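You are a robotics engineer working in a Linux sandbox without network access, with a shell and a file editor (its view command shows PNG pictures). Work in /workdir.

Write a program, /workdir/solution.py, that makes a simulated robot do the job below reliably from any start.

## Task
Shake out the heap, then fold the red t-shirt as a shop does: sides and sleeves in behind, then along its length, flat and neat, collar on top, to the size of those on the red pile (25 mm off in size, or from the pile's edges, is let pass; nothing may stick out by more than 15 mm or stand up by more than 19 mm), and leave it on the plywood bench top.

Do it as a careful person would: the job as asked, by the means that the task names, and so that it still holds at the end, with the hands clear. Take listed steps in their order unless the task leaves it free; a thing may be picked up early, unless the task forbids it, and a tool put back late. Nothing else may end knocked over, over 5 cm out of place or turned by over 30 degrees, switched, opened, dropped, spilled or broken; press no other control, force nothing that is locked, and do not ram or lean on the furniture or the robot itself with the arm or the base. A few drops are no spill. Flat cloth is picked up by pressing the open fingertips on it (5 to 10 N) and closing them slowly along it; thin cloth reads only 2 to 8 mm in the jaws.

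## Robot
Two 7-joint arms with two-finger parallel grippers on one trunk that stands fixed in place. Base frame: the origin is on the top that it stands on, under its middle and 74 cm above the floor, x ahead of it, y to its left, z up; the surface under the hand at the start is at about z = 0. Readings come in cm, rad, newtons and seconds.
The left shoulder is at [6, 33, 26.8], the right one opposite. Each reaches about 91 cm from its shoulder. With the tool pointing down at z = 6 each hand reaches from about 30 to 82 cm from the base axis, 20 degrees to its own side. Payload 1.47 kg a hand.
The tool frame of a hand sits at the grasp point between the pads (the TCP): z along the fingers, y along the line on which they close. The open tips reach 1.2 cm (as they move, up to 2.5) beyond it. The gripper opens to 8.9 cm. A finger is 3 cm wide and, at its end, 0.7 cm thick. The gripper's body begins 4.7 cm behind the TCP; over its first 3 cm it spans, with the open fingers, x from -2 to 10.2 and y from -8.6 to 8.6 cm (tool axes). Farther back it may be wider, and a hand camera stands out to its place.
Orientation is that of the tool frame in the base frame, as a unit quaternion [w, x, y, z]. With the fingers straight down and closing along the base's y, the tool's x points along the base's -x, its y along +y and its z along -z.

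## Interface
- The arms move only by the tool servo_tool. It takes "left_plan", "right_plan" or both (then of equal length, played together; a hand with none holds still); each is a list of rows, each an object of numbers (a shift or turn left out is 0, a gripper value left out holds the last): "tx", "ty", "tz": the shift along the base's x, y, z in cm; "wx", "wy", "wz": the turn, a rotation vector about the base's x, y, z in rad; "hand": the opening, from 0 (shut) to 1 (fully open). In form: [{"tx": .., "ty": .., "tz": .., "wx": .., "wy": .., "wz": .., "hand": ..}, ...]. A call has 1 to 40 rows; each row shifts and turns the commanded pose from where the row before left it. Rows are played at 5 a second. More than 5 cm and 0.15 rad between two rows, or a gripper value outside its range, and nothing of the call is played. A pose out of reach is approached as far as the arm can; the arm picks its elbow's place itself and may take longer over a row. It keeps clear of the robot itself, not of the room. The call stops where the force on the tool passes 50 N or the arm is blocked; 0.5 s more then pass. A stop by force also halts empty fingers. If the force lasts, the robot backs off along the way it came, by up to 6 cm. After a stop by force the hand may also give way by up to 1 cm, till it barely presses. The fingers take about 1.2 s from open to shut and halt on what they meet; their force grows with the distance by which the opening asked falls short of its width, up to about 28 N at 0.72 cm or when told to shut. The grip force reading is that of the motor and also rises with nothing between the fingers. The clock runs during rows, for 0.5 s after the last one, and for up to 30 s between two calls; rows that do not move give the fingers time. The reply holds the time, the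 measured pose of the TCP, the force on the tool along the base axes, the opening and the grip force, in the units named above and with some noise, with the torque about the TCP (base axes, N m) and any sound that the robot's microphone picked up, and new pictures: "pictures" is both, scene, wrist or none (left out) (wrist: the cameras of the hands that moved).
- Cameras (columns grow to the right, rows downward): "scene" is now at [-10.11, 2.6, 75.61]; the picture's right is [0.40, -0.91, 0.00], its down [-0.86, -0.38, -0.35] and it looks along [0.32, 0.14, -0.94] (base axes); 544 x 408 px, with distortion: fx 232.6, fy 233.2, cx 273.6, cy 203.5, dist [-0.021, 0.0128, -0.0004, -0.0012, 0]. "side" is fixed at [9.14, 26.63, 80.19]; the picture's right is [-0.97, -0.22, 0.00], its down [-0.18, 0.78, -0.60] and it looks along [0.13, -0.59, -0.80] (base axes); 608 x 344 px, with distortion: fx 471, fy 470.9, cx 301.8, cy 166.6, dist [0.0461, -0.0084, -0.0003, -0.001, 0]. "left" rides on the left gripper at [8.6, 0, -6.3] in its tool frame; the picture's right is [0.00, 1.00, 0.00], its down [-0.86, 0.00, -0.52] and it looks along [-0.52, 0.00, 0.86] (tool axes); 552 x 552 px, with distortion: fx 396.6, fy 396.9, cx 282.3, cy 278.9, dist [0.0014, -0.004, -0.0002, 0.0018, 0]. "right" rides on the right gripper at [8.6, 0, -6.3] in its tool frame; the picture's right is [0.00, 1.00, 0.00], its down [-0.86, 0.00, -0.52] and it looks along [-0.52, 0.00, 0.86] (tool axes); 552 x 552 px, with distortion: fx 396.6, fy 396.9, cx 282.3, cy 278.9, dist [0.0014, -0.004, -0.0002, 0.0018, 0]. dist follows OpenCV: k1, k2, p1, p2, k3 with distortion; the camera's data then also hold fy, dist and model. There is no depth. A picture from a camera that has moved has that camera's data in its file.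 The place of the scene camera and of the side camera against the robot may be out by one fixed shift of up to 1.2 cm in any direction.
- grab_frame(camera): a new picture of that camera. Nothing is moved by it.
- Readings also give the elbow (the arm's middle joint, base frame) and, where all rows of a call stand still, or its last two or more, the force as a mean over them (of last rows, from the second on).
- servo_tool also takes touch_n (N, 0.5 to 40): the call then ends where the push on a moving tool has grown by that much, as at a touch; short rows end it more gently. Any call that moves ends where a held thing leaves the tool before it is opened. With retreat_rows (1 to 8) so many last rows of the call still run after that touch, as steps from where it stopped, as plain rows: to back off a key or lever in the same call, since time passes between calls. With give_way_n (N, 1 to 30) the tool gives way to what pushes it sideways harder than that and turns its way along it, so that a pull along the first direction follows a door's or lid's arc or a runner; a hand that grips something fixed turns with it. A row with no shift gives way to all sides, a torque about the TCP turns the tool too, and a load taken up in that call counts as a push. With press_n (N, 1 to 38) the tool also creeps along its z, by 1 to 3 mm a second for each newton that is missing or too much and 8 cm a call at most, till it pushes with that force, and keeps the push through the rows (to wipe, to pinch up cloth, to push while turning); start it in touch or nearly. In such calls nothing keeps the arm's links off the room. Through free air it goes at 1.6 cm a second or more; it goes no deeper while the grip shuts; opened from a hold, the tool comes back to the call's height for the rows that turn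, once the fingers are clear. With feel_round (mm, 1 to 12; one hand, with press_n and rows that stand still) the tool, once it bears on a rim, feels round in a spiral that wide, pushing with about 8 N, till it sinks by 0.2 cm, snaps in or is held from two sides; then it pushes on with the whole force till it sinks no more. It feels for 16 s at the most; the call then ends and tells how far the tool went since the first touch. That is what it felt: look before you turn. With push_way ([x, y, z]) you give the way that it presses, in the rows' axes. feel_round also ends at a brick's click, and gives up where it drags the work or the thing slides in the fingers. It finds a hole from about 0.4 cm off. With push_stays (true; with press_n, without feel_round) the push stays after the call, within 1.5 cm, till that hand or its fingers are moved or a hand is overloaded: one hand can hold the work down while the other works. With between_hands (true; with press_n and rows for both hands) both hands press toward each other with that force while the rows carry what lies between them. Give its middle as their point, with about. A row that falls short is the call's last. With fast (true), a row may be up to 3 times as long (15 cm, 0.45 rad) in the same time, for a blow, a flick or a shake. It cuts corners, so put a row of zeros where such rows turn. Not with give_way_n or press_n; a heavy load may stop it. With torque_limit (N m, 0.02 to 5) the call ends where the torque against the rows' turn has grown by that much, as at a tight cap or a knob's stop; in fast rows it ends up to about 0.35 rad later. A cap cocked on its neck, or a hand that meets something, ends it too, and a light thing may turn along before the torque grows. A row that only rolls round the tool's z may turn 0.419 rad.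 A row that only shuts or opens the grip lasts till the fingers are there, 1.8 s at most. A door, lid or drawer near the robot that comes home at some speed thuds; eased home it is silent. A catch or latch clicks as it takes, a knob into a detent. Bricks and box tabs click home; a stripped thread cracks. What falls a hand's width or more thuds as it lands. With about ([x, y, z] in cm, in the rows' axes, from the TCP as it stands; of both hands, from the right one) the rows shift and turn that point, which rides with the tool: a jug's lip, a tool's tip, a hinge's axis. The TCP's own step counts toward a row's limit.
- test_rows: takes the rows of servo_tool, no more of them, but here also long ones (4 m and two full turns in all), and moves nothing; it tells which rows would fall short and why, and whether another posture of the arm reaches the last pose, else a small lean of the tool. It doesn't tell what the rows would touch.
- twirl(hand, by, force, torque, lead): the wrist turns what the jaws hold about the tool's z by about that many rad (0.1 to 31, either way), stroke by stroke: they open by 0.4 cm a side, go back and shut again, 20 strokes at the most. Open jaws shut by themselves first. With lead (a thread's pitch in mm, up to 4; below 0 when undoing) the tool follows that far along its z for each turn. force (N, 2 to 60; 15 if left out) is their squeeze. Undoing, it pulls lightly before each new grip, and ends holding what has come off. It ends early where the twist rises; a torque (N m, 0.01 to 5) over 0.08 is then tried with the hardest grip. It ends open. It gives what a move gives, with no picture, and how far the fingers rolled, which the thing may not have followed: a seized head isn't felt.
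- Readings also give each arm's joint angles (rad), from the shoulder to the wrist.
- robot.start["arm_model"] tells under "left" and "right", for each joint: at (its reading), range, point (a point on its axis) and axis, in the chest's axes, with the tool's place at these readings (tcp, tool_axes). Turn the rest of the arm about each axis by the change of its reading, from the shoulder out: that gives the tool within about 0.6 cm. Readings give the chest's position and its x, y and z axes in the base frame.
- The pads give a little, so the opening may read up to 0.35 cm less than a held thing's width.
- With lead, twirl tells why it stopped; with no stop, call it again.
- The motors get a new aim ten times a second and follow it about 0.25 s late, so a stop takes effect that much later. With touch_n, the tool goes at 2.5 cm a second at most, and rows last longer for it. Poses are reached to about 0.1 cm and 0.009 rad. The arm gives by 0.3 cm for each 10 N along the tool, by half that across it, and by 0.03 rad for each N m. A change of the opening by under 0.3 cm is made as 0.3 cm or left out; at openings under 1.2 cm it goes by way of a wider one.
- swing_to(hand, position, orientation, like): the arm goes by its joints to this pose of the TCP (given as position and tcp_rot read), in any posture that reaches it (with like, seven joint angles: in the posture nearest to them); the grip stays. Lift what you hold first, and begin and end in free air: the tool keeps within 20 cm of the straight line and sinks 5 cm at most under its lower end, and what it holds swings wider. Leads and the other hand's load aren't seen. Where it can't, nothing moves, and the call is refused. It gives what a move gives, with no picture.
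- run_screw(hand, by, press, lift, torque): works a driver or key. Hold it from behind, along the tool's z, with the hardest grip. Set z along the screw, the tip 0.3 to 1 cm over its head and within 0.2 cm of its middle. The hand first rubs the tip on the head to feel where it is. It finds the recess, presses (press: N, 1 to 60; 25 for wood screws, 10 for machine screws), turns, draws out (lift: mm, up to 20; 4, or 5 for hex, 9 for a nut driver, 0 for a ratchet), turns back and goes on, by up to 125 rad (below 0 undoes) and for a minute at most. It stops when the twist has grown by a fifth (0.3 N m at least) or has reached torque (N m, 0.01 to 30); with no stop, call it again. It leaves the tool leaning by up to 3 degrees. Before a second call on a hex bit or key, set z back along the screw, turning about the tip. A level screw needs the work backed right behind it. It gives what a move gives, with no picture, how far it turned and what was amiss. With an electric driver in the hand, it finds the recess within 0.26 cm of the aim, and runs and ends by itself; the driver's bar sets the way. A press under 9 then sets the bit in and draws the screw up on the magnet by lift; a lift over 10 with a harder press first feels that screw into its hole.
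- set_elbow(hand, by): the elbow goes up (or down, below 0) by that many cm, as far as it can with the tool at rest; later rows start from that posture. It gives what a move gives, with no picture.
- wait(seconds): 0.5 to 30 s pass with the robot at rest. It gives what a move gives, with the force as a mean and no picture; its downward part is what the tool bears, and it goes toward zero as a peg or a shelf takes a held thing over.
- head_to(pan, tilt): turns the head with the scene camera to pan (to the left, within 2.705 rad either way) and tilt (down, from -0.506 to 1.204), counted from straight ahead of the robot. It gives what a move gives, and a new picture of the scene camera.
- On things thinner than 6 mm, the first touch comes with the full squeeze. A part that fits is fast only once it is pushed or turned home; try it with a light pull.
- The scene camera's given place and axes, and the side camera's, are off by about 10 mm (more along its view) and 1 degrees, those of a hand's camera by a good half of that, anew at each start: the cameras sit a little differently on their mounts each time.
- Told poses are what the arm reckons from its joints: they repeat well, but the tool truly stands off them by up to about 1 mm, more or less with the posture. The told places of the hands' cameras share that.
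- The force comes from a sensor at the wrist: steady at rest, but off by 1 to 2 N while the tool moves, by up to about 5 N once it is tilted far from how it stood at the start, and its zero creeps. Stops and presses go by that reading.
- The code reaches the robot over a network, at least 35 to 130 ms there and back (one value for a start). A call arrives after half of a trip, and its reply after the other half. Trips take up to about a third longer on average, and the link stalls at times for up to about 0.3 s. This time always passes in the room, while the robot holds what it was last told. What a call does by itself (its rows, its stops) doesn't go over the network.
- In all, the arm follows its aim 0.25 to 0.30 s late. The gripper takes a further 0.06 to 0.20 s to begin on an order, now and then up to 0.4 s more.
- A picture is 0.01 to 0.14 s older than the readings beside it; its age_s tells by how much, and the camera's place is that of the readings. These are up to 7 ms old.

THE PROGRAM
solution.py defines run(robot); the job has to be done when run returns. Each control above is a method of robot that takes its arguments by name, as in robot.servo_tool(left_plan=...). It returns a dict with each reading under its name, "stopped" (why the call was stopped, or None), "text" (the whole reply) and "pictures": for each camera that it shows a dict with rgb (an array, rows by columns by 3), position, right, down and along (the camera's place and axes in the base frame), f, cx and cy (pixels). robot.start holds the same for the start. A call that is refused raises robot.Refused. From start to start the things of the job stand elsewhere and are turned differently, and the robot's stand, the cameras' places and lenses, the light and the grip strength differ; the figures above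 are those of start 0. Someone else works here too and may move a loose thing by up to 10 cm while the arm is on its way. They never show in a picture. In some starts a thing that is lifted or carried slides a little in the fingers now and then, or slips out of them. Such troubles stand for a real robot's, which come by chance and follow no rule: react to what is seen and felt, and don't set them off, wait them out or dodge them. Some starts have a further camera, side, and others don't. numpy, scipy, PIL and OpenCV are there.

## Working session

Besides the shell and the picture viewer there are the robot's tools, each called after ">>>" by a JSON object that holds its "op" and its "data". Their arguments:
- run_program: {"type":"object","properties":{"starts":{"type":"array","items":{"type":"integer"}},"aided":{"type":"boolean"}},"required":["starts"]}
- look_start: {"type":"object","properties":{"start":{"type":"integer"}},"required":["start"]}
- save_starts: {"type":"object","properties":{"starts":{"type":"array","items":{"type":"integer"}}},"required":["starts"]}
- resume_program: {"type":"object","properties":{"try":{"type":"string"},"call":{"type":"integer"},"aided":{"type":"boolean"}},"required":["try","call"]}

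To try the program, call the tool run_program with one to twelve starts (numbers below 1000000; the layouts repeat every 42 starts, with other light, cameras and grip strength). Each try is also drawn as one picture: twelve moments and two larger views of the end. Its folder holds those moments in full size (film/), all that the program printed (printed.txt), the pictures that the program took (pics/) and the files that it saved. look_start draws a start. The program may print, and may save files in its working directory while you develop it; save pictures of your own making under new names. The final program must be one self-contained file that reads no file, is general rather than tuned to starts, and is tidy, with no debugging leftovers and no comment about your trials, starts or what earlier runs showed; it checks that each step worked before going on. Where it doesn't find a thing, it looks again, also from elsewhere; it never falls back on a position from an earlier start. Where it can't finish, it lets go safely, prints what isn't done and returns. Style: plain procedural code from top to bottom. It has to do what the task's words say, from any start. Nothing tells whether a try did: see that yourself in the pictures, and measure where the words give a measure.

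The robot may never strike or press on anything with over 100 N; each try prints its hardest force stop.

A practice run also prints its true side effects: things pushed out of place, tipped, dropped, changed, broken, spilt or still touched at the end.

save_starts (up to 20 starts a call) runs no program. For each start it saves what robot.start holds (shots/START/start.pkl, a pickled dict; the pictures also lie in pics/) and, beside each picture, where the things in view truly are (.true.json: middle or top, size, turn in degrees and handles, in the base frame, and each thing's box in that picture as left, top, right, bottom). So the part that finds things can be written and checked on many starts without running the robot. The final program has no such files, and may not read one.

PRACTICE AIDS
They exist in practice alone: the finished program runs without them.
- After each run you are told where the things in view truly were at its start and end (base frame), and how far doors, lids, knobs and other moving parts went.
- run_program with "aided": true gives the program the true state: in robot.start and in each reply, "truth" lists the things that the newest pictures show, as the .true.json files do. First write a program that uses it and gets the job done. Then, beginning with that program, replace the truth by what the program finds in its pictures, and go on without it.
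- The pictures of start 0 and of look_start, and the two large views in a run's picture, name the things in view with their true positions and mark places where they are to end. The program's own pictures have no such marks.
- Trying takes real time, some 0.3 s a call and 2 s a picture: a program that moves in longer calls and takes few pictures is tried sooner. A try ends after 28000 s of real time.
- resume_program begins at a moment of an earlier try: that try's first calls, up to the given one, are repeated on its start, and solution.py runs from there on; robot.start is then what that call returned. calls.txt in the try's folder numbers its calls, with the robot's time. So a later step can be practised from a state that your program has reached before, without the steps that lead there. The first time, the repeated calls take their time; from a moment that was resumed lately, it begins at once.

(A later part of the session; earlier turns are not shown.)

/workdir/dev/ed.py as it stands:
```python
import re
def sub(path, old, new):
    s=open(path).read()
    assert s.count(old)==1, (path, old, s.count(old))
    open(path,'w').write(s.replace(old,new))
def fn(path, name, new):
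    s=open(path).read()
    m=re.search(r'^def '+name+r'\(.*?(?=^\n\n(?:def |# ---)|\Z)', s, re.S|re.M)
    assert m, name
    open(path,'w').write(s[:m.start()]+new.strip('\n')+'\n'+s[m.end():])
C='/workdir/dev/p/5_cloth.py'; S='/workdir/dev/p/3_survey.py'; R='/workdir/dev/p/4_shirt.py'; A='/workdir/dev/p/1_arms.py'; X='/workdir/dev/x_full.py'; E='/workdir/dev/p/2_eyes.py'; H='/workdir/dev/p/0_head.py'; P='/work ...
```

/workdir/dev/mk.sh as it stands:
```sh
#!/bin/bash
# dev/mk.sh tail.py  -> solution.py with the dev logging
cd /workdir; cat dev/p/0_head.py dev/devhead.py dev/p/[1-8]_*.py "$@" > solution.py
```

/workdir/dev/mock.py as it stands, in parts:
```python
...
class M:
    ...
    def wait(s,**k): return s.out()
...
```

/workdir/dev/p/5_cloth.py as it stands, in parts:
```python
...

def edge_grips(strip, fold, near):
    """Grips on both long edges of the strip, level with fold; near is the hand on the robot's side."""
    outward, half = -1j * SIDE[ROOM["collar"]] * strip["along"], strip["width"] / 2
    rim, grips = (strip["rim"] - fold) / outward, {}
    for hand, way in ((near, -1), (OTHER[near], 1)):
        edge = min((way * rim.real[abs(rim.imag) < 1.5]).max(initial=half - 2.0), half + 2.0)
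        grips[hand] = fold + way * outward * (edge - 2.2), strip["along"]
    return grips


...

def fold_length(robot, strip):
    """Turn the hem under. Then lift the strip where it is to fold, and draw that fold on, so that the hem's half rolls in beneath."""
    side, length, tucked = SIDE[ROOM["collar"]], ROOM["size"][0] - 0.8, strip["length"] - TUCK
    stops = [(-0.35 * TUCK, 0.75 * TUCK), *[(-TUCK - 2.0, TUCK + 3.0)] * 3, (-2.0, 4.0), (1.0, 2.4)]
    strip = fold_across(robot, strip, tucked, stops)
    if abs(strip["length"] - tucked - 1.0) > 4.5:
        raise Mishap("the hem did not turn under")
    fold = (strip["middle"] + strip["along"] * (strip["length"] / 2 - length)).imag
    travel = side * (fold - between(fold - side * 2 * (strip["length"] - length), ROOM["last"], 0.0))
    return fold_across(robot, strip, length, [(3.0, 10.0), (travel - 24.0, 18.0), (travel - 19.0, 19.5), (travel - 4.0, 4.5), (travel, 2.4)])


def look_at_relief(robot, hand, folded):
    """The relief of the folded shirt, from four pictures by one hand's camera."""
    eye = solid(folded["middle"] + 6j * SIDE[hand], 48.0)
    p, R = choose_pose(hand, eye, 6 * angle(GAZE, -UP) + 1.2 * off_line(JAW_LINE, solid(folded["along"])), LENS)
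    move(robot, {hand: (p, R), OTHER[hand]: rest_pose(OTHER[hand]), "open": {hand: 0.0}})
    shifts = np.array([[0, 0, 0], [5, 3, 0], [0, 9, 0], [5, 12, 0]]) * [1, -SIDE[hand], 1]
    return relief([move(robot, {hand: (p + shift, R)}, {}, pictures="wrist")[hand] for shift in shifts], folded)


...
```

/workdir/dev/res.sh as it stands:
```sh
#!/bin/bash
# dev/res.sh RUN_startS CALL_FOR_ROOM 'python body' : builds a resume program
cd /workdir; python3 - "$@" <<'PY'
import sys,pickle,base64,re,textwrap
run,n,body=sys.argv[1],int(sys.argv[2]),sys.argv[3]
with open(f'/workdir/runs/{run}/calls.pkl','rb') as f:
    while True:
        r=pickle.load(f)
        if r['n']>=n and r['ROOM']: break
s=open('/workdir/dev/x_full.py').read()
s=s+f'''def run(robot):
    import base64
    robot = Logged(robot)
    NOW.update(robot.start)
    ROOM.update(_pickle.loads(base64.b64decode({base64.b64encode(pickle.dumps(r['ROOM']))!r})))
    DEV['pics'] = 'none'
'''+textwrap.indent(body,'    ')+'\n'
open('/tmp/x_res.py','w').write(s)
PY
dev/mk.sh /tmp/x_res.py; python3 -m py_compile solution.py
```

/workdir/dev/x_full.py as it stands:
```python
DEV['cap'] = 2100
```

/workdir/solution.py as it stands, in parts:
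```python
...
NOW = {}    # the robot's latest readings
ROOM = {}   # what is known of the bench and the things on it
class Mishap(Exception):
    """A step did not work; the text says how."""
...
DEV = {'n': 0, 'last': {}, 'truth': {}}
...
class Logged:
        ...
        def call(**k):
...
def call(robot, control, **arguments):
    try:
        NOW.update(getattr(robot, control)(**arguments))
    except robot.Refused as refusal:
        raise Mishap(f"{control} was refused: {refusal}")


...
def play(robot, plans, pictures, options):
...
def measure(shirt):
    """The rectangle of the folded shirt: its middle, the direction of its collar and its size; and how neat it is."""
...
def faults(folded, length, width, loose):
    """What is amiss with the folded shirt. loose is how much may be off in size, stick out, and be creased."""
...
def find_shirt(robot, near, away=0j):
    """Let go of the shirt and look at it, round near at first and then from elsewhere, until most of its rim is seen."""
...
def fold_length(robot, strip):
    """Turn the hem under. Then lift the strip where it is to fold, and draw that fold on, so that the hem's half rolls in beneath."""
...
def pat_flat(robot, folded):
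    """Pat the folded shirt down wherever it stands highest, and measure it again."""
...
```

```bash
cd /workdir; export OPENBLAS_NUM_THREADS=1; python3 - <<'E'
exec(open('dev/ed.py').read())
fn(A,'call','''def call(robot, control, **arguments):
    try:
        NOW.update(getattr(robot, control)(**arguments))
    except robot.Refused as refusal:
        NOW.update(robot.wait(seconds=0.5))
        raise Mishap(f"{control} was refused: {refusal}")
''')
fn(A,'play','''def play(robot, plans, pictures, options):
    """Play the rows, in several calls of equal length if they are many."""
    count = max(map(len, plans.values()))
    cuts = np.linspace(0, count, int(np.ceil(count / (40 if options else 28))) + 1).astype(int)
    for first, end in zip(cuts, cuts[1:]):
        part = {hand + "_plan": rows[first:end] for hand, rows in plans.items()}
        fast = any(np.linalg.norm([row["tx"], row["ty"], row["tz"]]) > 4.99
                   or np.linalg.norm([row["wx"], row["wy"], row["wz"]]) > 0.149 for rows in part.values() for row in rows)
        call(robot, "servo_tool", **part, **options, fast=fast, pictures=pictures if end == count else "none")
        if NOW["stopped"] and not ("touch_n" in options and "as much as was asked" in NOW["stopped"]):
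            raise Mishap("a move " + NOW["stopped"].split(";")[0])
''')
E
echo "DEV['cap'] = 99000" > dev/x_full.py
cat > /tmp/body.py <<'E'
ROOM['boxes'].pop('pole'); ROOM['boxes'].update(trunk=np.array([[-12, -4, 0], [6, 4, 35.0]]), neck=np.array([[-14, -4, 0], [2.5, 4, 80]]))
ROOM['tried'] = []; DEV['ab'] = 1; DEV['pics'] = 'both'
try:
    strip = measure(find_shirt(robot, 41 + 0j))
    print(faults(pat_flat(robot, fold_length(robot, strip)), *np.add(ROOM["size"], 0.4), (2.2, 1.6, 15.0)))
except Mishap as m:
    print(m)
E
dev/res.sh 027_start2 0 "$(cat /tmp/body.py)"; tail -12 solution.py | cut -c1-150
```

```text
    import base64
    robot = Logged(robot)
    NOW.update(robot.start)
    ROOM.update(_pickle.loads(base64.b64decode(b'gASVog4AAAAAAAB9lCiMBGFybXOUfZQojARsZWZ0lH2UKIwCYXSUXZQoRz/mhkRSP2f1Rz/ULGaQV9F4Rz+7vsqrilzmRz/5HPVur
    DEV['pics'] = 'none'
    ROOM['boxes'].pop('pole'); ROOM['boxes'].update(trunk=np.array([[-12, -4, 0], [6, 4, 35.0]]), neck=np.array([[-14, -4, 0], [2.5, 4, 80]]))
    ROOM['tried'] = []; DEV['ab'] = 1; DEV['pics'] = 'both'
    try:
        strip = measure(find_shirt(robot, 41 + 0j))
        print(faults(pat_flat(robot, fold_length(robot, strip)), *np.add(ROOM["size"], 0.4), (2.2, 1.6, 15.0)))
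    except Mishap as m:
        print(m)
```

>>> {"op": "resume_program", "data": {"try": "025_start2", "call": 62, "aided": true}}

```text
start 2: the program ran to its end; ended at 281 s after 26 calls; force stops 0; side effects: shirt basket was pushed out of place; picture: runs/032_start2/film.png
truly, at the start (base frame, cm): plywood bench top top [34.0, -27.0, 0.0], turned -90.0 degrees; red t-shirt middle [19.4, -11.6, 4.6], its own corners (two of the hem, then the upper outer ends) [[29.2, -15.9, 0.2], [26.0, -14.0, 0.2], [29.0, -7.7, 3.0], [28.9, -9.0, 0.4]], the middle of its top edge [13.5, -9.5, 7.9], 12% lying open; washing basket middle [33.4, 15.3, 4.3], turned 176.0 degrees; folded red t-shirt middle [16.5, -68.6, 3.7], turned -83.0 degrees; folded red t-shirt middle [18.0, -67.3, 1.7], turned -86.0 degrees; shirt board middle [17.2, -68.1, 0.4], turned -84.0 degrees
truly, at the end (base frame, cm): plywood bench top top [34.0, -27.0, 0.0], turned -90.0 degrees; red t-shirt middle [41.8, -28.2, 1.3], its own corners (two of the hem, then the upper outer ends) [[30.6, -19.5, 0.2], [55.1, -18.3, 0.5], [37.6, -19.6, 0.1], [44.4, -19.1, 1.1]], the middle of its top edge [39.7, -9.1, 0.2], 32% lying open
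something sticks out
```

```bash
cd /workdir; cat runs/032_start2/log.txt | cut -c1-330 | grep -v '^    [lr] ' | head -70
```

```text
#0 [    0 cpu 1.2] 196.8 start   
    T [[36.3, -34.7, 0.2], [47.5, -32.6, 0.2], [36.8, 19.4, 0.1], [42.8, 20.9, 0.9]] neck [38.9, 31.8, 0.2] open 0.55 top 2.8 box [[25.0, 29.4, 0.6], [27.7, -35.4, 0.5], [54.9, -33.6, 0.2], [54.1, 31.3, 0.2]] 
#1 [    3 cpu 1.2] 199.3 5rows look_down<find_shirt   
    T [[36.3, -34.7, 0.2], [47.5, -32.6, 0.2], [36.8, 19.4, 0.1], [42.8, 20.9, 0.9]] neck [38.9, 31.8, 0.2] open 0.55 top 2.8 box [[25.0, 29.4, 0.6], [27.7, -35.4, 0.5], [54.9, -33.6, 0.2], [54.1, 31.3, 0.2]] 
  measured {'middle': (40.9-0.8j), 'along': (-0.02+1j), 'length': 67.5, 'width': 28.4, 'beyond': 1.4, 'collar': 0.99, 'rib': 2.299999952316284, 'creases': 8.0} taper 1.8 neck (32.2+1.3j) spreads [[-1.6, -0.8, 1.2, 1.8], [-0.4, -0.1, 0.4, 0.6], [-0.3, -0.2, 0.9, 1.4], [-0.9, -0.4, 0.3, 0.5]]
  length fold right (41.4-21.5j) 1.0 [[0.2, 0.2], [1.7, 1.8]]
#2 [   10 cpu 1.5] 203.0 14rows pinch<fold_across<fold_length   
#3 [   67 cpu 1.5] 209.3 4rows pinch<fold_across<fold_length   
#4 [   85 cpu 1.5] 211.1 3rows pinch<fold_across<fold_length   
#5 [  123 cpu 1.8] 215.5 16rows carry<fold_across<fold_length   
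      yawed [30, -30] fingers [[0.3, -0.0], [-0.2, 0.4]] jaws [90, 58]
    T [[31.3, -11.7, 0.2], [56.3, -12.1, 0.8], [36.7, 16.0, 0.1], [42.6, 17.5, 1.1]] neck [38.4, 28.2, 0.2] open 0.45 top 4.5 box [[24.9, 25.8, 1.5], [27.3, -22.9, 0.6], [57.0, -23.4, 1.3], [53.7, 28.1, 0.4]] 
#6 [  142 cpu 1.8] 220.5 17rows look_down<find_shirt<fold_across<fold_length   
    T [[31.3, -11.4, 0.2], [56.2, -11.5, 0.7], [36.7, 16.0, 0.1], [42.6, 17.5, 1.1]] neck [38.4, 28.2, 0.2] open 0.45 top 5.2 box [[24.9, 25.8, 1.5], [28.1, -23.6, 3.3], [56.6, -23.9, 1.5], [53.7, 28.1, 0.4]] 
  measured {'middle': (40.7+2.1j), 'along': (-0.05+1j), 'length': 54.4, 'width': 28.7, 'beyond': 2.9, 'collar': 0.99, 'rib': 2.0999999046325684, 'creases': 13.0} taper -2.4 neck (25.6+0.9j) spreads [[-42.4, -1.0, 1.1, 1.7], [-0.6, -0.4, 0.7, 0.8], [-0.6, -0.4, 1.3, 1.6], [-0.6, -0.4, 2.0, 2.9]]
  length fold left (41.2-6.9j) 36.3 [[0.3, 2.1], [0.5, 21.5]]
#7 [  155 cpu 2.1] 224.8 13rows pinch<fold_across<fold_length   
#8 [  166 cpu 2.1] 226.1 set_elbow pinch<fold_across<fold_length   
#9 [  213 cpu 2.1] 232.3 4rows pinch<fold_across<fold_length   
#10 [  237 cpu 2.1] 234.2 3rows pinch<fold_across<fold_length   
#11 [  279 cpu 2.4] 238.2 15rows carry<fold_across<fold_length   
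      yawed [-1, -3] fingers [[0.2, -0.4], [-0.0, 0.2]] jaws [87, -90]
    T [[30.5, -19.6, 0.2], [55.0, -18.5, 0.7], [37.5, -19.7, 0.2], [44.2, -19.1, 1.2]] neck [39.6, -9.0, 0.2] open 0.31 top 4.8 box [[25.4, -12.2, 1.1], [28.3, -43.8, 1.6], [56.4, -42.7, 2.2], [55.1, -9.2, 1.7]] 
    B [15.8, -68.5, 8.9] 175.0 tilt 0
#12 [  299 cpu 2.5] 242.5 17rows look_down<find_shirt<fold_across<fold_length   
    T [[30.5, -19.6, 0.2], [55.0, -18.5, 0.5], [37.5, -19.7, 0.2], [44.2, -19.1, 1.1]] neck [39.6, -9.0, 0.2] open 0.32 top 5.2 box [[25.3, -12.2, 0.9], [28.7, -44.0, 2.3], [56.8, -42.6, 2.0], [55.2, -9.3, 1.7]] 
  measured {'middle': (41.5-26.5j), 'along': (-0.08+1j), 'length': 36.9, 'width': 30.3, 'beyond': 2.6, 'collar': 0.99, 'rib': 2.9000000953674316, 'creases': 8.0} taper 4.9 neck (16.8+0.4j) spreads [[-12.4, -0.9, 1.2, 1.8], [-1.6, -0.7, 0.3, 0.5], [-1.0, -0.6, 0.5, 0.8], [-0.6, -0.6, 2.2, 2.6]]
#13 [  304 cpu 2.7] 246.6 swing_to swing<look_at_relief<pat_flat   
#14 [  305 cpu 2.7] 248.2 5rows look_at_relief<pat_flat   
#15 [  308 cpu 2.7] 249.3 2rows look_at_relief<pat_flat   
    T [[30.5, -19.6, 0.2], [55.0, -18.5, 0.5], [37.5, -19.7, 0.2], [44.2, -19.1, 1.1]] neck [39.6, -9.0, 0.2] open 0.32 top 5.2 box [[25.3, -12.2, 0.9], [28.7, -44.0, 2.3], [56.8, -42.6, 2.0], [55.2, -9.3, 1.7]] 
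#16 [  310 cpu 2.8] 250.4 2rows look_at_relief<pat_flat   
    T [[30.5, -19.6, 0.2], [55.0, -18.5, 0.5], [37.5, -19.7, 0.2], [44.2, -19.1, 1.1]] neck [39.6, -9.0, 0.2] open 0.32 top 5.2 box [[25.3, -12.2, 0.9], [28.7, -44.0, 2.3], [56.8, -42.6, 2.0], [55.2, -9.3, 1.7]] 
#17 [  312 cpu 2.8] 251.5 2rows look_at_relief<pat_flat   
    T [[30.5, -19.6, 0.2], [55.0, -18.5, 0.5], [37.5, -19.7, 0.2], [44.2, -19.1, 1.1]] neck [39.6, -9.0, 0.2] open 0.32 top 5.2 box [[25.3, -12.2, 0.9], [28.7, -44.0, 2.3], [56.8, -42.6, 2.0], [55.2, -9.3, 1.7]] 
#18 [  315 cpu 2.8] 252.6 2rows look_at_relief<pat_flat   
    T [[30.5, -19.6, 0.2], [55.0, -18.5, 0.5], [37.5, -19.7, 0.2], [44.2, -19.1, 1.1]] neck [39.6, -9.0, 0.2] open 0.32 top 5.2 box [[25.3, -12.2, 0.9], [28.7, -44.0, 2.3], [56.8, -42.6, 2.0], [55.2, -9.3, 1.7]] 
  relief [0.3 1.5 2.7 3.5 4.2 5.1 5.2]
  pats [52.-31.j 53.-35.j 52.-27.j 31.-35.j 48.-29.j 29.-31.j 54.-38.j 34.-38.j]
#19 [  353 cpu 6.2] 261.0 22rows pat_flat   
#20 [  401 cpu 6.2] 266.4 23rows pat_flat   
#21 [  405 cpu 6.3] 268.7 7rows look_at_relief<pat_flat   
#22 [  408 cpu 6.3] 269.8 2rows look_at_relief<pat_flat   
    T [[30.6, -19.5, 0.2], [55.1, -18.3, 0.5], [37.6, -19.6, 0.1], [44.4, -19.1, 1.1]] neck [39.7, -9.1, 0.2] open 0.32 top 4.0 box [[25.2, -12.4, 0.8], [28.8, -44.1, 2.6], [56.9, -42.4, 2.7], [55.3, -9.1, 1.6]] 
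#23 [  411 cpu 6.4] 271.6 2rows look_at_relief<pat_flat   
    T [[30.6, -19.5, 0.2], [55.1, -18.3, 0.5], [37.6, -19.6, 0.1], [44.4, -19.1, 1.1]] neck [39.7, -9.1, 0.2] open 0.32 top 4.0 box [[25.2, -12.4, 0.8], [28.8, -44.1, 2.6], [56.9, -42.4, 2.7], [55.3, -9.1, 1.6]] 
#24 [  414 cpu 6.4] 272.7 2rows look_at_relief<pat_flat   
    T [[30.6, -19.5, 0.2], [55.1, -18.3, 0.5], [37.6, -19.6, 0.1], [44.4, -19.1, 1.1]] neck [39.7, -9.1, 0.2] open 0.32 top 4.0 box [[25.2, -12.4, 0.8], [28.8, -44.1, 2.6], [56.9, -42.4, 2.7], [55.3, -9.1, 1.6]] 
#25 [  416 cpu 6.4] 273.8 2rows look_at_relief<pat_flat   
    T [[30.6, -19.5, 0.2], [55.1, -18.3, 0.5], [37.6, -19.6, 0.1], [44.4, -19.1, 1.1]] neck [39.7, -9.1, 0.2] open 0.32 top 4.0 box [[25.2, -12.4, 0.8], [28.8, -44.1, 2.6], [56.9, -42.4, 2.7], [55.3, -9.1, 1.6]] 
  relief [0.4 1.2 2.1 2.7 3.2 3.5 3.8]
#26 [  428 cpu 9.6] 281.1 11rows look_down<find_shirt<pat_flat   
    T [[30.6, -19.5, 0.2], [55.1, -18.3, 0.5], [37.6, -19.6, 0.1], [44.4, -19.1, 1.1]] neck [39.7, -9.1, 0.2] open 0.32 top 4.0 box [[25.2, -12.4, 0.8], [28.8, -44.1, 2.6], [56.9, -42.4, 2.7], [55.3, -9.1, 1.6]] 
  measured {'middle': (41.8-27.6j), 'along': (-0.08+1j), 'length': 39.1, 'width': 30.4, 'beyond': 2.6, 'collar': 0.99, 'rib': 2.799999952316284, 'creases': 11.199999809265137} taper 4.3 neck (17.9+0.5j) spreads [[-12.1, -1.1, 1.2, 1.6], [-1.1, -0.8, 0.2, 0.4], [-0.4, -0.3, 0.6, 1.0], [-1.1, -0.6, 2.1, 2.6]]
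```

View /workdir/runs/032_start2/film.png

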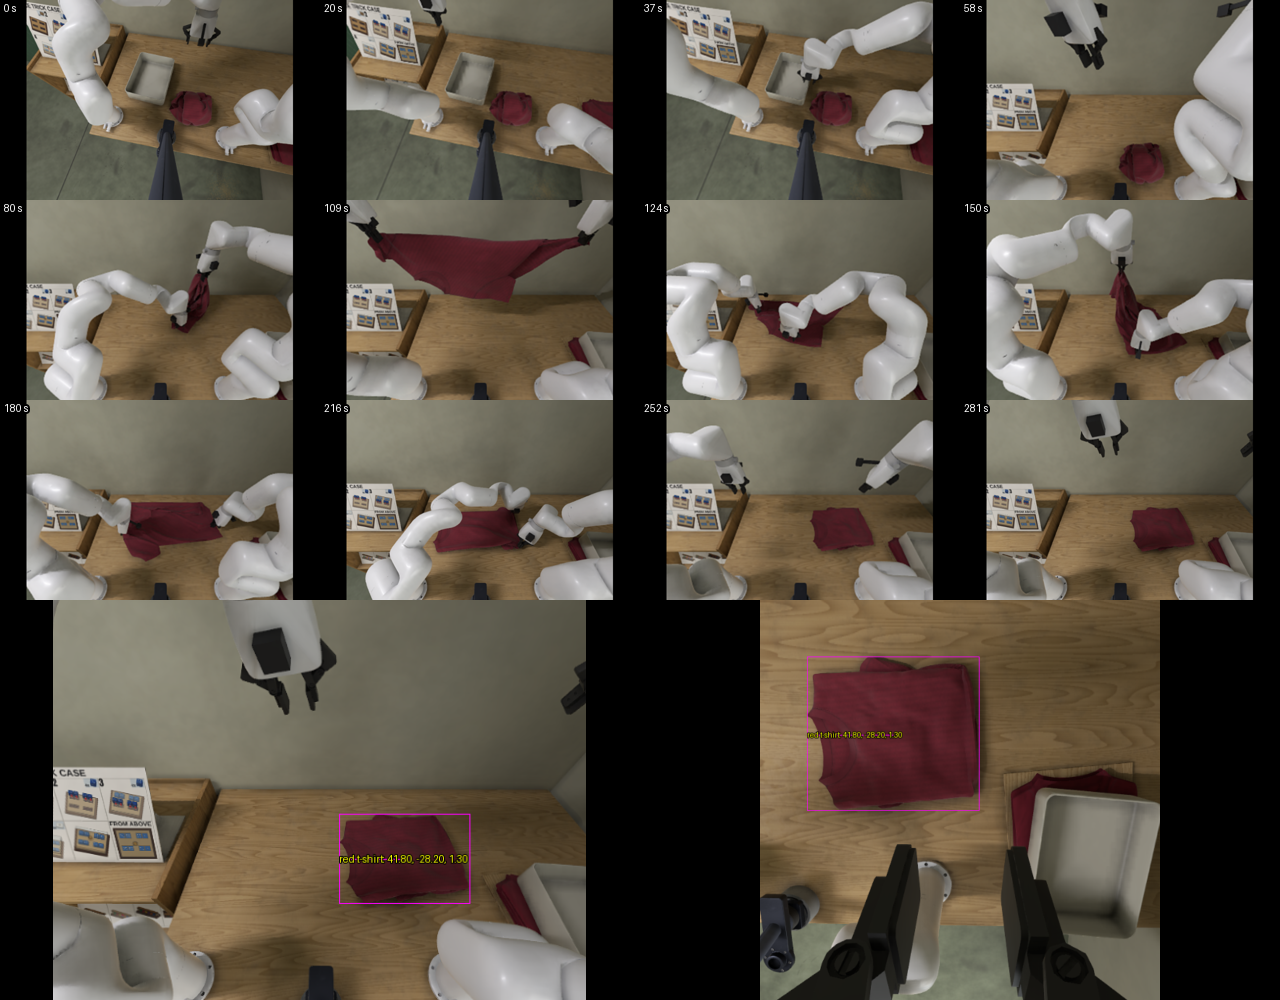

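```bash
cd /workdir; ls runs/032_start2/pics | head -50 | paste -sd' '; python3 - <<'E'
from PIL import Image
import glob
fs=sorted(glob.glob('runs/032_start2/pics/*.png'))
import re
sel=[f for f in fs if not f.endswith('side.png')][3:15]
print(sel)
W=420
im=Image.new('RGB',(W*4,W*3))
for k,f in enumerate(sel):
    i=Image.open(f).convert('RGB'); i.thumbnail((W,W)); im.paste(i,(k%4*W,k//4*W))
im.save('dev/t.png')
E
```

```text
087_left.json 087_left.png 087_right.json 087_right.png 088_left.json 088_left.png 088_right.json 088_right.png 093_left.json 093_left.png 093_right.json 093_right.png 093_scene.json 093_scene.png 094_left.json 094_left.png 094_right.json 094_right.png 100_left.json 100_left.png 100_right.json 100_right.png 100_scene.json 100_scene.png 101_left.json 101_left.png 101_right.json 101_right.png 104_right.json 104_right.png 105_right.json 105_right.png 106_right.json 106_right.png 108_right.json 108_right.png 113_right.json 113_right.png 114_right.json 114_right.png 115_right.json 115_right.png 116_right.json 116_right.png 117_left.json 117_left.png 117_right.json 117_right.png
['runs/032_start2/pics/088_right.png', 'runs/032_start2/pics/093_left.png', 'runs/032_start2/pics/093_right.png', 'runs/032_start2/pics/093_scene.png', 'runs/032_start2/pics/094_left.png', 'runs/032_start2/pics/094_right.png', 'runs/032_start2/pics/100_left.png', 'runs/032_start2/pics/100_right.png', 'runs/032_start2/pics/100_scene.png', 'runs/032_start2/pics/101_left.png', 'runs/032_start2/pics/101_right.png', 'runs/032_start2/pics/104_right.png']
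```

View /workdir/dev/t.png

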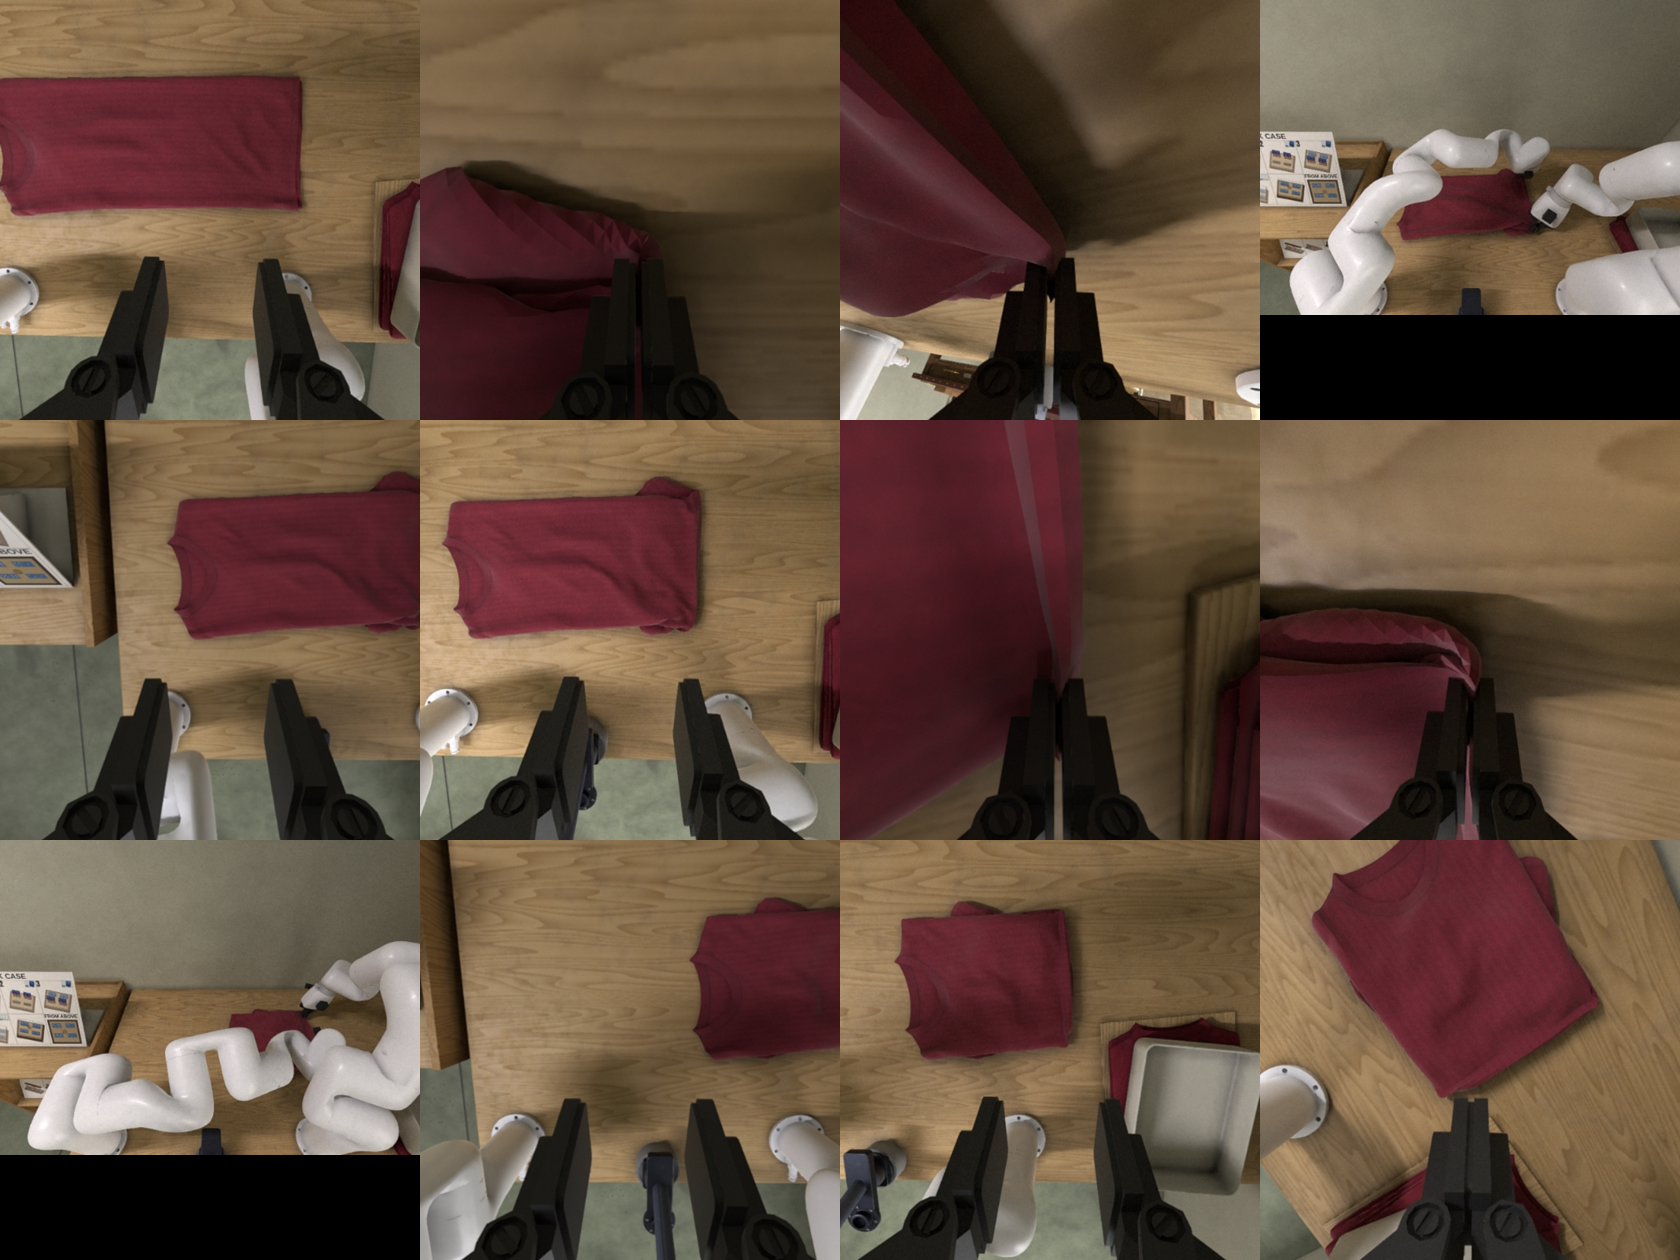

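```bash
cd /workdir; python3 - <<'E'
s=open('dev/p_030/5_cloth.py').read()
i=s.index('def edge_grips') if 'def edge_grips' in s else s.index('def fold_length')
print(s[i:s.index('def look_at_relief')])
E
for s in 46 48 52; do echo == $s; awk '/fold_length/{f=1} f' runs/030_start$s/log.txt | grep -E 'relief|measured|^    T' | cut -c1-250 | awk '!a[$0]++' | sed -n '1,3p;/relief/p;$p' | awk '!a[$0]++'; done; grep -B3 'pinch<fold_length' runs/030_start52/log.txt | grep '^    T' | head -1;  cat dev/relief.py
```

```text
def edge_grips(folded, place, near):
    """Grips on both long edges of the folded shirt, level with place; near is the hand on the robot's side."""
    outward = -1j * SIDE[ROOM["collar"]] * folded["along"] * (folded["width"] / 2 - 2.2)
    return {near: (place - outward, folded["along"]), OTHER[near]: (place + outward, folded["along"])}


def fold_length(robot, strip):
    """Lift the strip a little where it is to fold, and draw that fold on over the hem, so that the hem's half rolls in beneath."""
    along, side, length = strip["along"], SIDE[ROOM["collar"]], ROOM["size"][0] - 0.8
    fold = strip["middle"] + along * (strip["length"] / 2 - length)
    travel = side * (fold.imag - between(fold.imag - 33.0 * side, ROOM["last"], 0.0))
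    back, near = max(5.0, 45.0 - travel), HANDS[int(fold.imag - side * travel / 2 > 0)]
    log('  length fold', near, np.round(fold, 1), round(travel, 1), round(back, 1))  # DEV
    pinch(robot, edge_grips(strip, fold, near), 3.6, cameras=1.0)
    line, fold = flat(tips("left") - tips("right")), flat(tips("left") + tips("right")) / 2
    stops = [(-0.65 * back, 11.0), (-back, 12.0), (travel - 33.0, 13.0), (travel - 23.0, 19.0), (travel - 19.0, 19.0), (travel - 4.0, 4.5), (travel, 2.4)]
    carry(robot, [level(abs(line) + 1.0, fold - by * along, z, line / abs(line), lean=0.6 * along * (z < 5), step=9.0) for by, z in stops], SQUARE)
    return measure(find_shirt(robot, fold - (travel - length / 2) * along, -0.6 * along))



== 46
    T [[35.5, -29.6, 0.2], [51.7, -28.3, 0.2], [39.2, -21.2, 0.3], [46.4, -17.2, 0.7]] neck [43.1, -6.7, 0.2] open 0.31 top 4.0 box [[27.8, -8.2, 1.7], [28.0, -41.7, 1.5], [57.6, -40.6, 1.6], [54.7, -7.6, 2.1]] 
    T [[35.5, -29.6, 0.2], [51.7, -28.3, 0.2], [39.2, -21.2, 0.3], [46.4, -17.1, 0.7]] neck [43.2, -6.7, 0.2] open 0.31 top 4.1 box [[27.7, -8.2, 1.6], [28.7, -42.0, 1.4], [57.5, -41.0, 1.3], [54.8, -7.6, 2.1]] 
  measured {'middle': (43.1-23.8j), 'along': (-0.01+1j), 'length': 36.8, 'width': 30.6, 'beyond': 1.3, 'collar': 0.99, 'rib': 3.0, 'creases': 13.5} taper -2.6 neck (16.7-1j) spreads [[-1.5, -0.7, 1.0, 1.8], [-0.9, -0.6, 0.5, 0.6], [-1.0, -0.2, 1.0, 1
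#96 [ 4067 cpu 13.9] 321.6 8rows look_at_relief<pat_flat<fold_shirt   
#97 [ 4069 cpu 13.9] 322.9 2rows look_at_relief<pat_flat<fold_shirt   
#98 [ 4072 cpu 13.9] 323.9 2rows look_at_relief<pat_flat<fold_shirt   
#99 [ 4075 cpu 13.9] 325.8 2rows look_at_relief<pat_flat<fold_shirt   
#100 [ 4078 cpu 14.0] 326.8 2rows look_at_relief<pat_flat<fold_shirt   
  relief [1.2 1.6 2.6 3.2 3.6 4.1 4.2]
#103 [ 4214 cpu 17.3] 343.9 4rows look_at_relief<pat_flat<fold_shirt   
#104 [ 4216 cpu 17.3] 345.4 4rows look_at_relief<pat_flat<fold_shirt   
#105 [ 4219 cpu 17.4] 346.4 2rows look_at_relief<pat_flat<fold_shirt   
#106 [ 4221 cpu 17.4] 347.7 2rows look_at_relief<pat_flat<fold_shirt   
#107 [ 4224 cpu 17.4] 348.7 2rows look_at_relief<pat_flat<fold_shirt   
  relief [0.4 1.4 2.4 2.7 3.  3.3 3.3]
  measured {'middle': (43.1-23.8j), 'along': (-0.01+1j), 'length': 37.0, 'width': 31.0, 'beyond': 1.1, 'collar': 0.98, 'rib': 3.0999999046325684, 'creases': 8.800000190734863} taper -4.1 neck (16.7-1.1j) spreads [[-1.5, -0.9, 1.2, 1.9], [-0.9, -0.8, 
== 48
    T [[50.2, -9.5, 0.1], [33.0, -9.7, 0.1], [47.8, -21.9, 1.6], [36.4, -19.6, 0.2]] neck [41.8, -32.5, 0.5] open 0.28 top 4.3 box [[54.5, -31.5, 0.9], [54.8, 0.1, 1.3], [29.1, 0.6, 0.1], [27.7, -31.4, 0.1]] 
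    T [[50.2, -9.6, 0.2], [33.0, -9.7, 0.1], [47.8, -22.0, 1.2], [36.4, -19.6, 0.1]] neck [41.8, -32.5, 0.5] open 0.28 top 4.5 box [[54.5, -31.6, 0.9], [55.3, -0.2, 0.8], [28.9, 0.7, 2.3], [27.7, -31.4, 0.1]] 
  measured {'middle': (41.9-16.8j), 'along': (-0.02-1j), 'length': 35.7, 'width': 27.1, 'beyond': 3.7, 'collar': 0.98, 'rib': 2.5, 'creases': 10.399999618530273} taper -1.7 neck (16.1+0.4j) spreads [[-15.0, -0.6, 1.3, 2.0], [-11.4, -2.1, 0.2, 0.3], [
#92 [ 4276 cpu 14.8] 297.2 8rows look_at_relief<pat_flat<fold_shirt   
#93 [ 4278 cpu 14.8] 298.2 2rows look_at_relief<pat_flat<fold_shirt   
#94 [ 4281 cpu 14.8] 299.4 2rows look_at_relief<pat_flat<fold_shirt   
#95 [ 4283 cpu 14.9] 300.6 2rows look_at_relief<pat_flat<fold_shirt   
#96 [ 4285 cpu 14.9] 301.8 2rows look_at_relief<pat_flat<fold_shirt   
  relief [0.8 1.4 2.7 3.5 4.2 4.8 4.8]
#99 [ 4402 cpu 18.0] 319.0 5rows look_at_relief<pat_flat<fold_shirt   
#100 [ 4404 cpu 18.0] 320.1 2rows look_at_relief<pat_flat<fold_shirt   
#101 [ 4407 cpu 18.1] 321.9 2rows look_at_relief<pat_flat<fold_shirt   
#102 [ 4410 cpu 18.1] 323.8 2rows look_at_relief<pat_flat<fold_shirt   
#103 [ 4415 cpu 18.1] 325.7 2rows look_at_relief<pat_flat<fold_shirt   
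  relief [0.4 1.  2.2 2.8 3.3 3.8 3.9]
#106 [ 4593 cpu 21.4] 344.6 4rows look_at_relief<pat_flat<fold_shirt   
#107 [ 4596 cpu 21.5] 345.6 2rows look_at_relief<pat_flat<fold_shirt   
#108 [ 4599 cpu 21.5] 346.7 2rows look_at_relief<pat_flat<fold_shirt   
#109 [ 4603 cpu 21.5] 348.5 2rows look_at_relief<pat_flat<fold_shirt   
#110 [ 4607 cpu 21.6] 350.4 2rows look_at_relief<pat_flat<fold_shirt   
  relief [0.8 1.2 2.  2.8 3.1 3.4 3.6]
#113 [ 4713 cpu 24.7] 365.4 4rows look_at_relief<pat_flat<fold_shirt   
#114 [ 4716 cpu 24.7] 366.5 2rows look_at_relief<pat_flat<fold_shirt   
#115 [ 4719 cpu 24.7] 368.3 2rows look_at_relief<pat_flat<fold_shirt   
#116 [ 4722 cpu 24.8] 369.5 2rows look_at_relief<pat_flat<fold_shirt   
#117 [ 4725 cpu 24.8] 370.5 2rows look_at_relief<pat_flat<fold_shirt   
  relief [0.6 1.  1.8 2.4 2.8 3.4 3.4]
  measured {'middle': (42.5-16.7j), 'along': (-0.05-1j), 'length': 35.8, 'width': 27.8, 'beyond': 3.6, 'collar': 0.97, 'rib': 2.4000000953674316, 'creases': 10.399999618530273} taper -4.3 neck (16.1+0.6j) spreads [[-14.7, -0.5, 1.3, 2.0], [-11.9, -0.
== 52
    T [[33.6, -24.9, 0.1], [51.7, -26.2, 0.1], [45.2, -19.8, 1.0], [45.4, -13.6, 0.6]] neck [45.4, -3.6, 0.2] open 0.3 top 4.7 box [[28.6, -5.4, 0.4], [27.9, -39.1, 1.0], [56.9, -37.9, 2.4], [55.7, -4.6, 0.8]] 
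    T [[33.6, -24.9, 0.1], [51.7, -26.2, 0.1], [45.2, -19.8, 1.0], [45.4, -13.6, 0.5]] neck [45.4, -3.6, 0.2] open 0.31 top 4.6 box [[28.5, -5.5, 0.2], [28.1, -38.9, 0.8], [57.4, -37.6, 3.3], [55.8, -4.6, 0.8]] 
  measured {'middle': (42.3-20.9j), 'along': (-0.04+1j), 'length': 37.0, 'width': 30.4, 'beyond': 1.3, 'collar': 0.91, 'rib': 2.5999999046325684, 'creases': 9.399999618530273} taper -7.1 neck (16.8-2.5j) spreads [[-14.8, -0.6, 1.1, 1.7], [-0.9, -0.5,
#111 [ 4692 cpu 16.3] 369.0 6rows look_at_relief<pat_flat<fold_shirt   
#112 [ 4694 cpu 16.4] 370.1 2rows look_at_relief<pat_flat<fold_shirt   
#113 [ 4697 cpu 16.4] 372.0 2rows look_at_relief<pat_flat<fold_shirt   
#114 [ 4701 cpu 16.4] 374.0 2rows look_at_relief<pat_flat<fold_shirt   
#115 [ 4704 cpu 16.5] 375.2 2rows look_at_relief<pat_flat<fold_shirt   
  relief [0.6 1.3 2.2 3.5 3.9 4.5 4.5]
#118 [ 4838 cpu 20.1] 393.6 4rows look_at_relief<pat_flat<fold_shirt   
#119 [ 4843 cpu 20.1] 395.6 2rows look_at_relief<pat_flat<fold_shirt   
#120 [ 4846 cpu 20.2] 396.8 2rows look_at_relief<pat_flat<fold_shirt   
#121 [ 4849 cpu 20.2] 397.9 2rows look_at_relief<pat_flat<fold_shirt   
#122 [ 4852 cpu 20.2] 399.0 2rows look_at_relief<pat_flat<fold_shirt   
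  relief [0.4 1.  2.  2.7 3.  3.5 5.4]
#125 [ 4949 cpu 24.1] 415.0 4rows look_at_relief<pat_flat<fold_shirt   
#126 [ 4951 cpu 24.1] 416.1 2rows look_at_relief<pat_flat<fold_shirt   
#127 [ 4954 cpu 24.1] 417.3 2rows look_at_relief<pat_flat<fold_shirt   
#128 [ 4956 cpu 24.2] 418.4 2rows look_at_relief<pat_flat<fold_shirt   
#129 [ 4958 cpu 24.2] 419.6 2rows look_at_relief<pat_flat<fold_shirt   
  relief [0.6 1.2 2.  2.7 3.  3.5 3.6]
#132 [ 5049 cpu 27.6] 435.3 4rows look_at_relief<pat_flat<fold_shirt   
#133 [ 5052 cpu 27.6] 436.4 2rows look_at_relief<pat_flat<fold_shirt   
#134 [ 5054 cpu 27.6] 437.6 2rows look_at_relief<pat_flat<fold_shirt   
#135 [ 5057 cpu 27.7] 438.8 2rows look_at_relief<pat_flat<fold_shirt   
#136 [ 5059 cpu 27.7] 440.0 2rows look_at_relief<pat_flat<fold_shirt   
  relief [0.6 1.1 1.8 2.5 2.9 3.3 3.5]
  measured {'middle': (42.5-20.8j), 'along': (-0.04+1j), 'length': 37.2, 'width': 30.7, 'beyond': 1.0, 'collar': 0.92, 'rib': 2.5, 'creases': 9.399999618530273} taper -6.5 neck (17-2.7j) spreads [[-1.4, -0.9, 1.1, 1.5], [-1.3, -0.6, 0.6, 1.0], [-1.8,
    T [[34.4, -34.1, 0.2], [51.2, -35.2, 0.2], [41.9, 12.7, 0.1], [42.5, 20.9, 0.5]] neck [41.7, 31.3, 0.2] open 0.54 top 2.8 box [[25.8, 28.8, 2.1], [27.4, -34.4, 1.1], [56.7, -34.9, 1.5], [51.4, 31.0, 1.1]] 
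"""python3 dev/relief.py RUN_startS ... : height maps of each feel_out"""
import sys
_args=sys.argv[1:]; sys.argv=sys.argv[:1]; __name__='x'
exec(open('/workdir/dev/tops.py').read())
log=lambda *a:None
ims=[]
for d in _args:
    calls=open_run(d); ns=[r['n'] for r in calls if ('feel_out' in r['tag'] or 'relief' in r['tag']) and r['pictures']]
    K=int(os.environ.get('K',4))
    for i in range(0,len(ns),K):
        m=[r['n'] for r in calls[:ns[i]] if 'look_down' in r['tag'] and r['pictures']][-1]
        at_call(calls,m); f=measure(shirt_in([p for c,p in calls[m]['pictures'].items() if c in HANDS]))
        if i==0 or os.environ.get('ALL'): ims.append(cv2.resize(label(top(calls[m],xr=(f['middle'].real-22,f['middle'].real+22),yr=(f['middle'].imag+26,f['middle'].imag-26),step=0.1),d),(416,352)))
        ps=[p for n in ns[i:i+K] for c,p in calls[n]['pictures'].items() if c in HANDS]
        pl,h=relief(ps,f); H,o,Q=DEV['relief']; T=calls[ns[i+K-1]]['T']
        print(d,ns[i],'true',T and T['top_z'],'pct',np.percentile(h,[10,25,50,75,90,99,100]).round(1),'Q',np.median(Q[o<-2]).round(2))
        im=cv2.applyColorMap(np.clip(H/5*255,0,255).astype(np.uint8),cv2.COLORMAP_TURBO)[...,::-1].copy(); im[abs(o+1.8)<.25]=255
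        im=im.swapaxes(0,1)[:,::-1] if f['along'].imag>0 else im.swapaxes(0,1)[::-1]
        ims.append(label(cv2.resize(np.ascontiguousarray(im),(416,352),interpolation=0),f'#{ns[i]}'))
sheet(ims,int(os.environ.get('COLS',5)))
```

```bash
cd /workdir; export OPENBLAS_NUM_THREADS=1; dev/mk.sh dev/x_full.py; COLS=4 timeout 300 python3 dev/relief.py 032_start2 030_start52 030_start46 2>&1 | tail -12
```

```text
032_start2 15 true 5.2 pct [0.3 1.5 2.7 3.5 4.2 5.1 5.2] Q 2.46
032_start2 22 true 4.0 pct [0.4 1.2 2.1 2.7 3.2 3.5 3.8] Q 2.64
030_start52 112 true 4.6 pct [0.6 1.3 2.2 3.5 3.9 4.5 4.5] Q 3.35
030_start52 119 true 3.7 pct [0.4 1.  2.  2.7 3.  3.5 5.4] Q 3.38
030_start52 126 true 3.6 pct [0.6 1.2 2.  2.7 3.  3.5 3.6] Q 3.35
030_start52 133 true 3.7 pct [0.6 1.1 1.8 2.5 2.9 3.3 3.5] Q 3.35
030_start46 97 true 4.1 pct [1.2 1.6 2.6 3.2 3.6 4.1 4.2] Q 3.0
030_start46 104 true 3.4 pct [0.4 1.4 2.4 2.7 3.  3.3 3.3] Q 2.97
```

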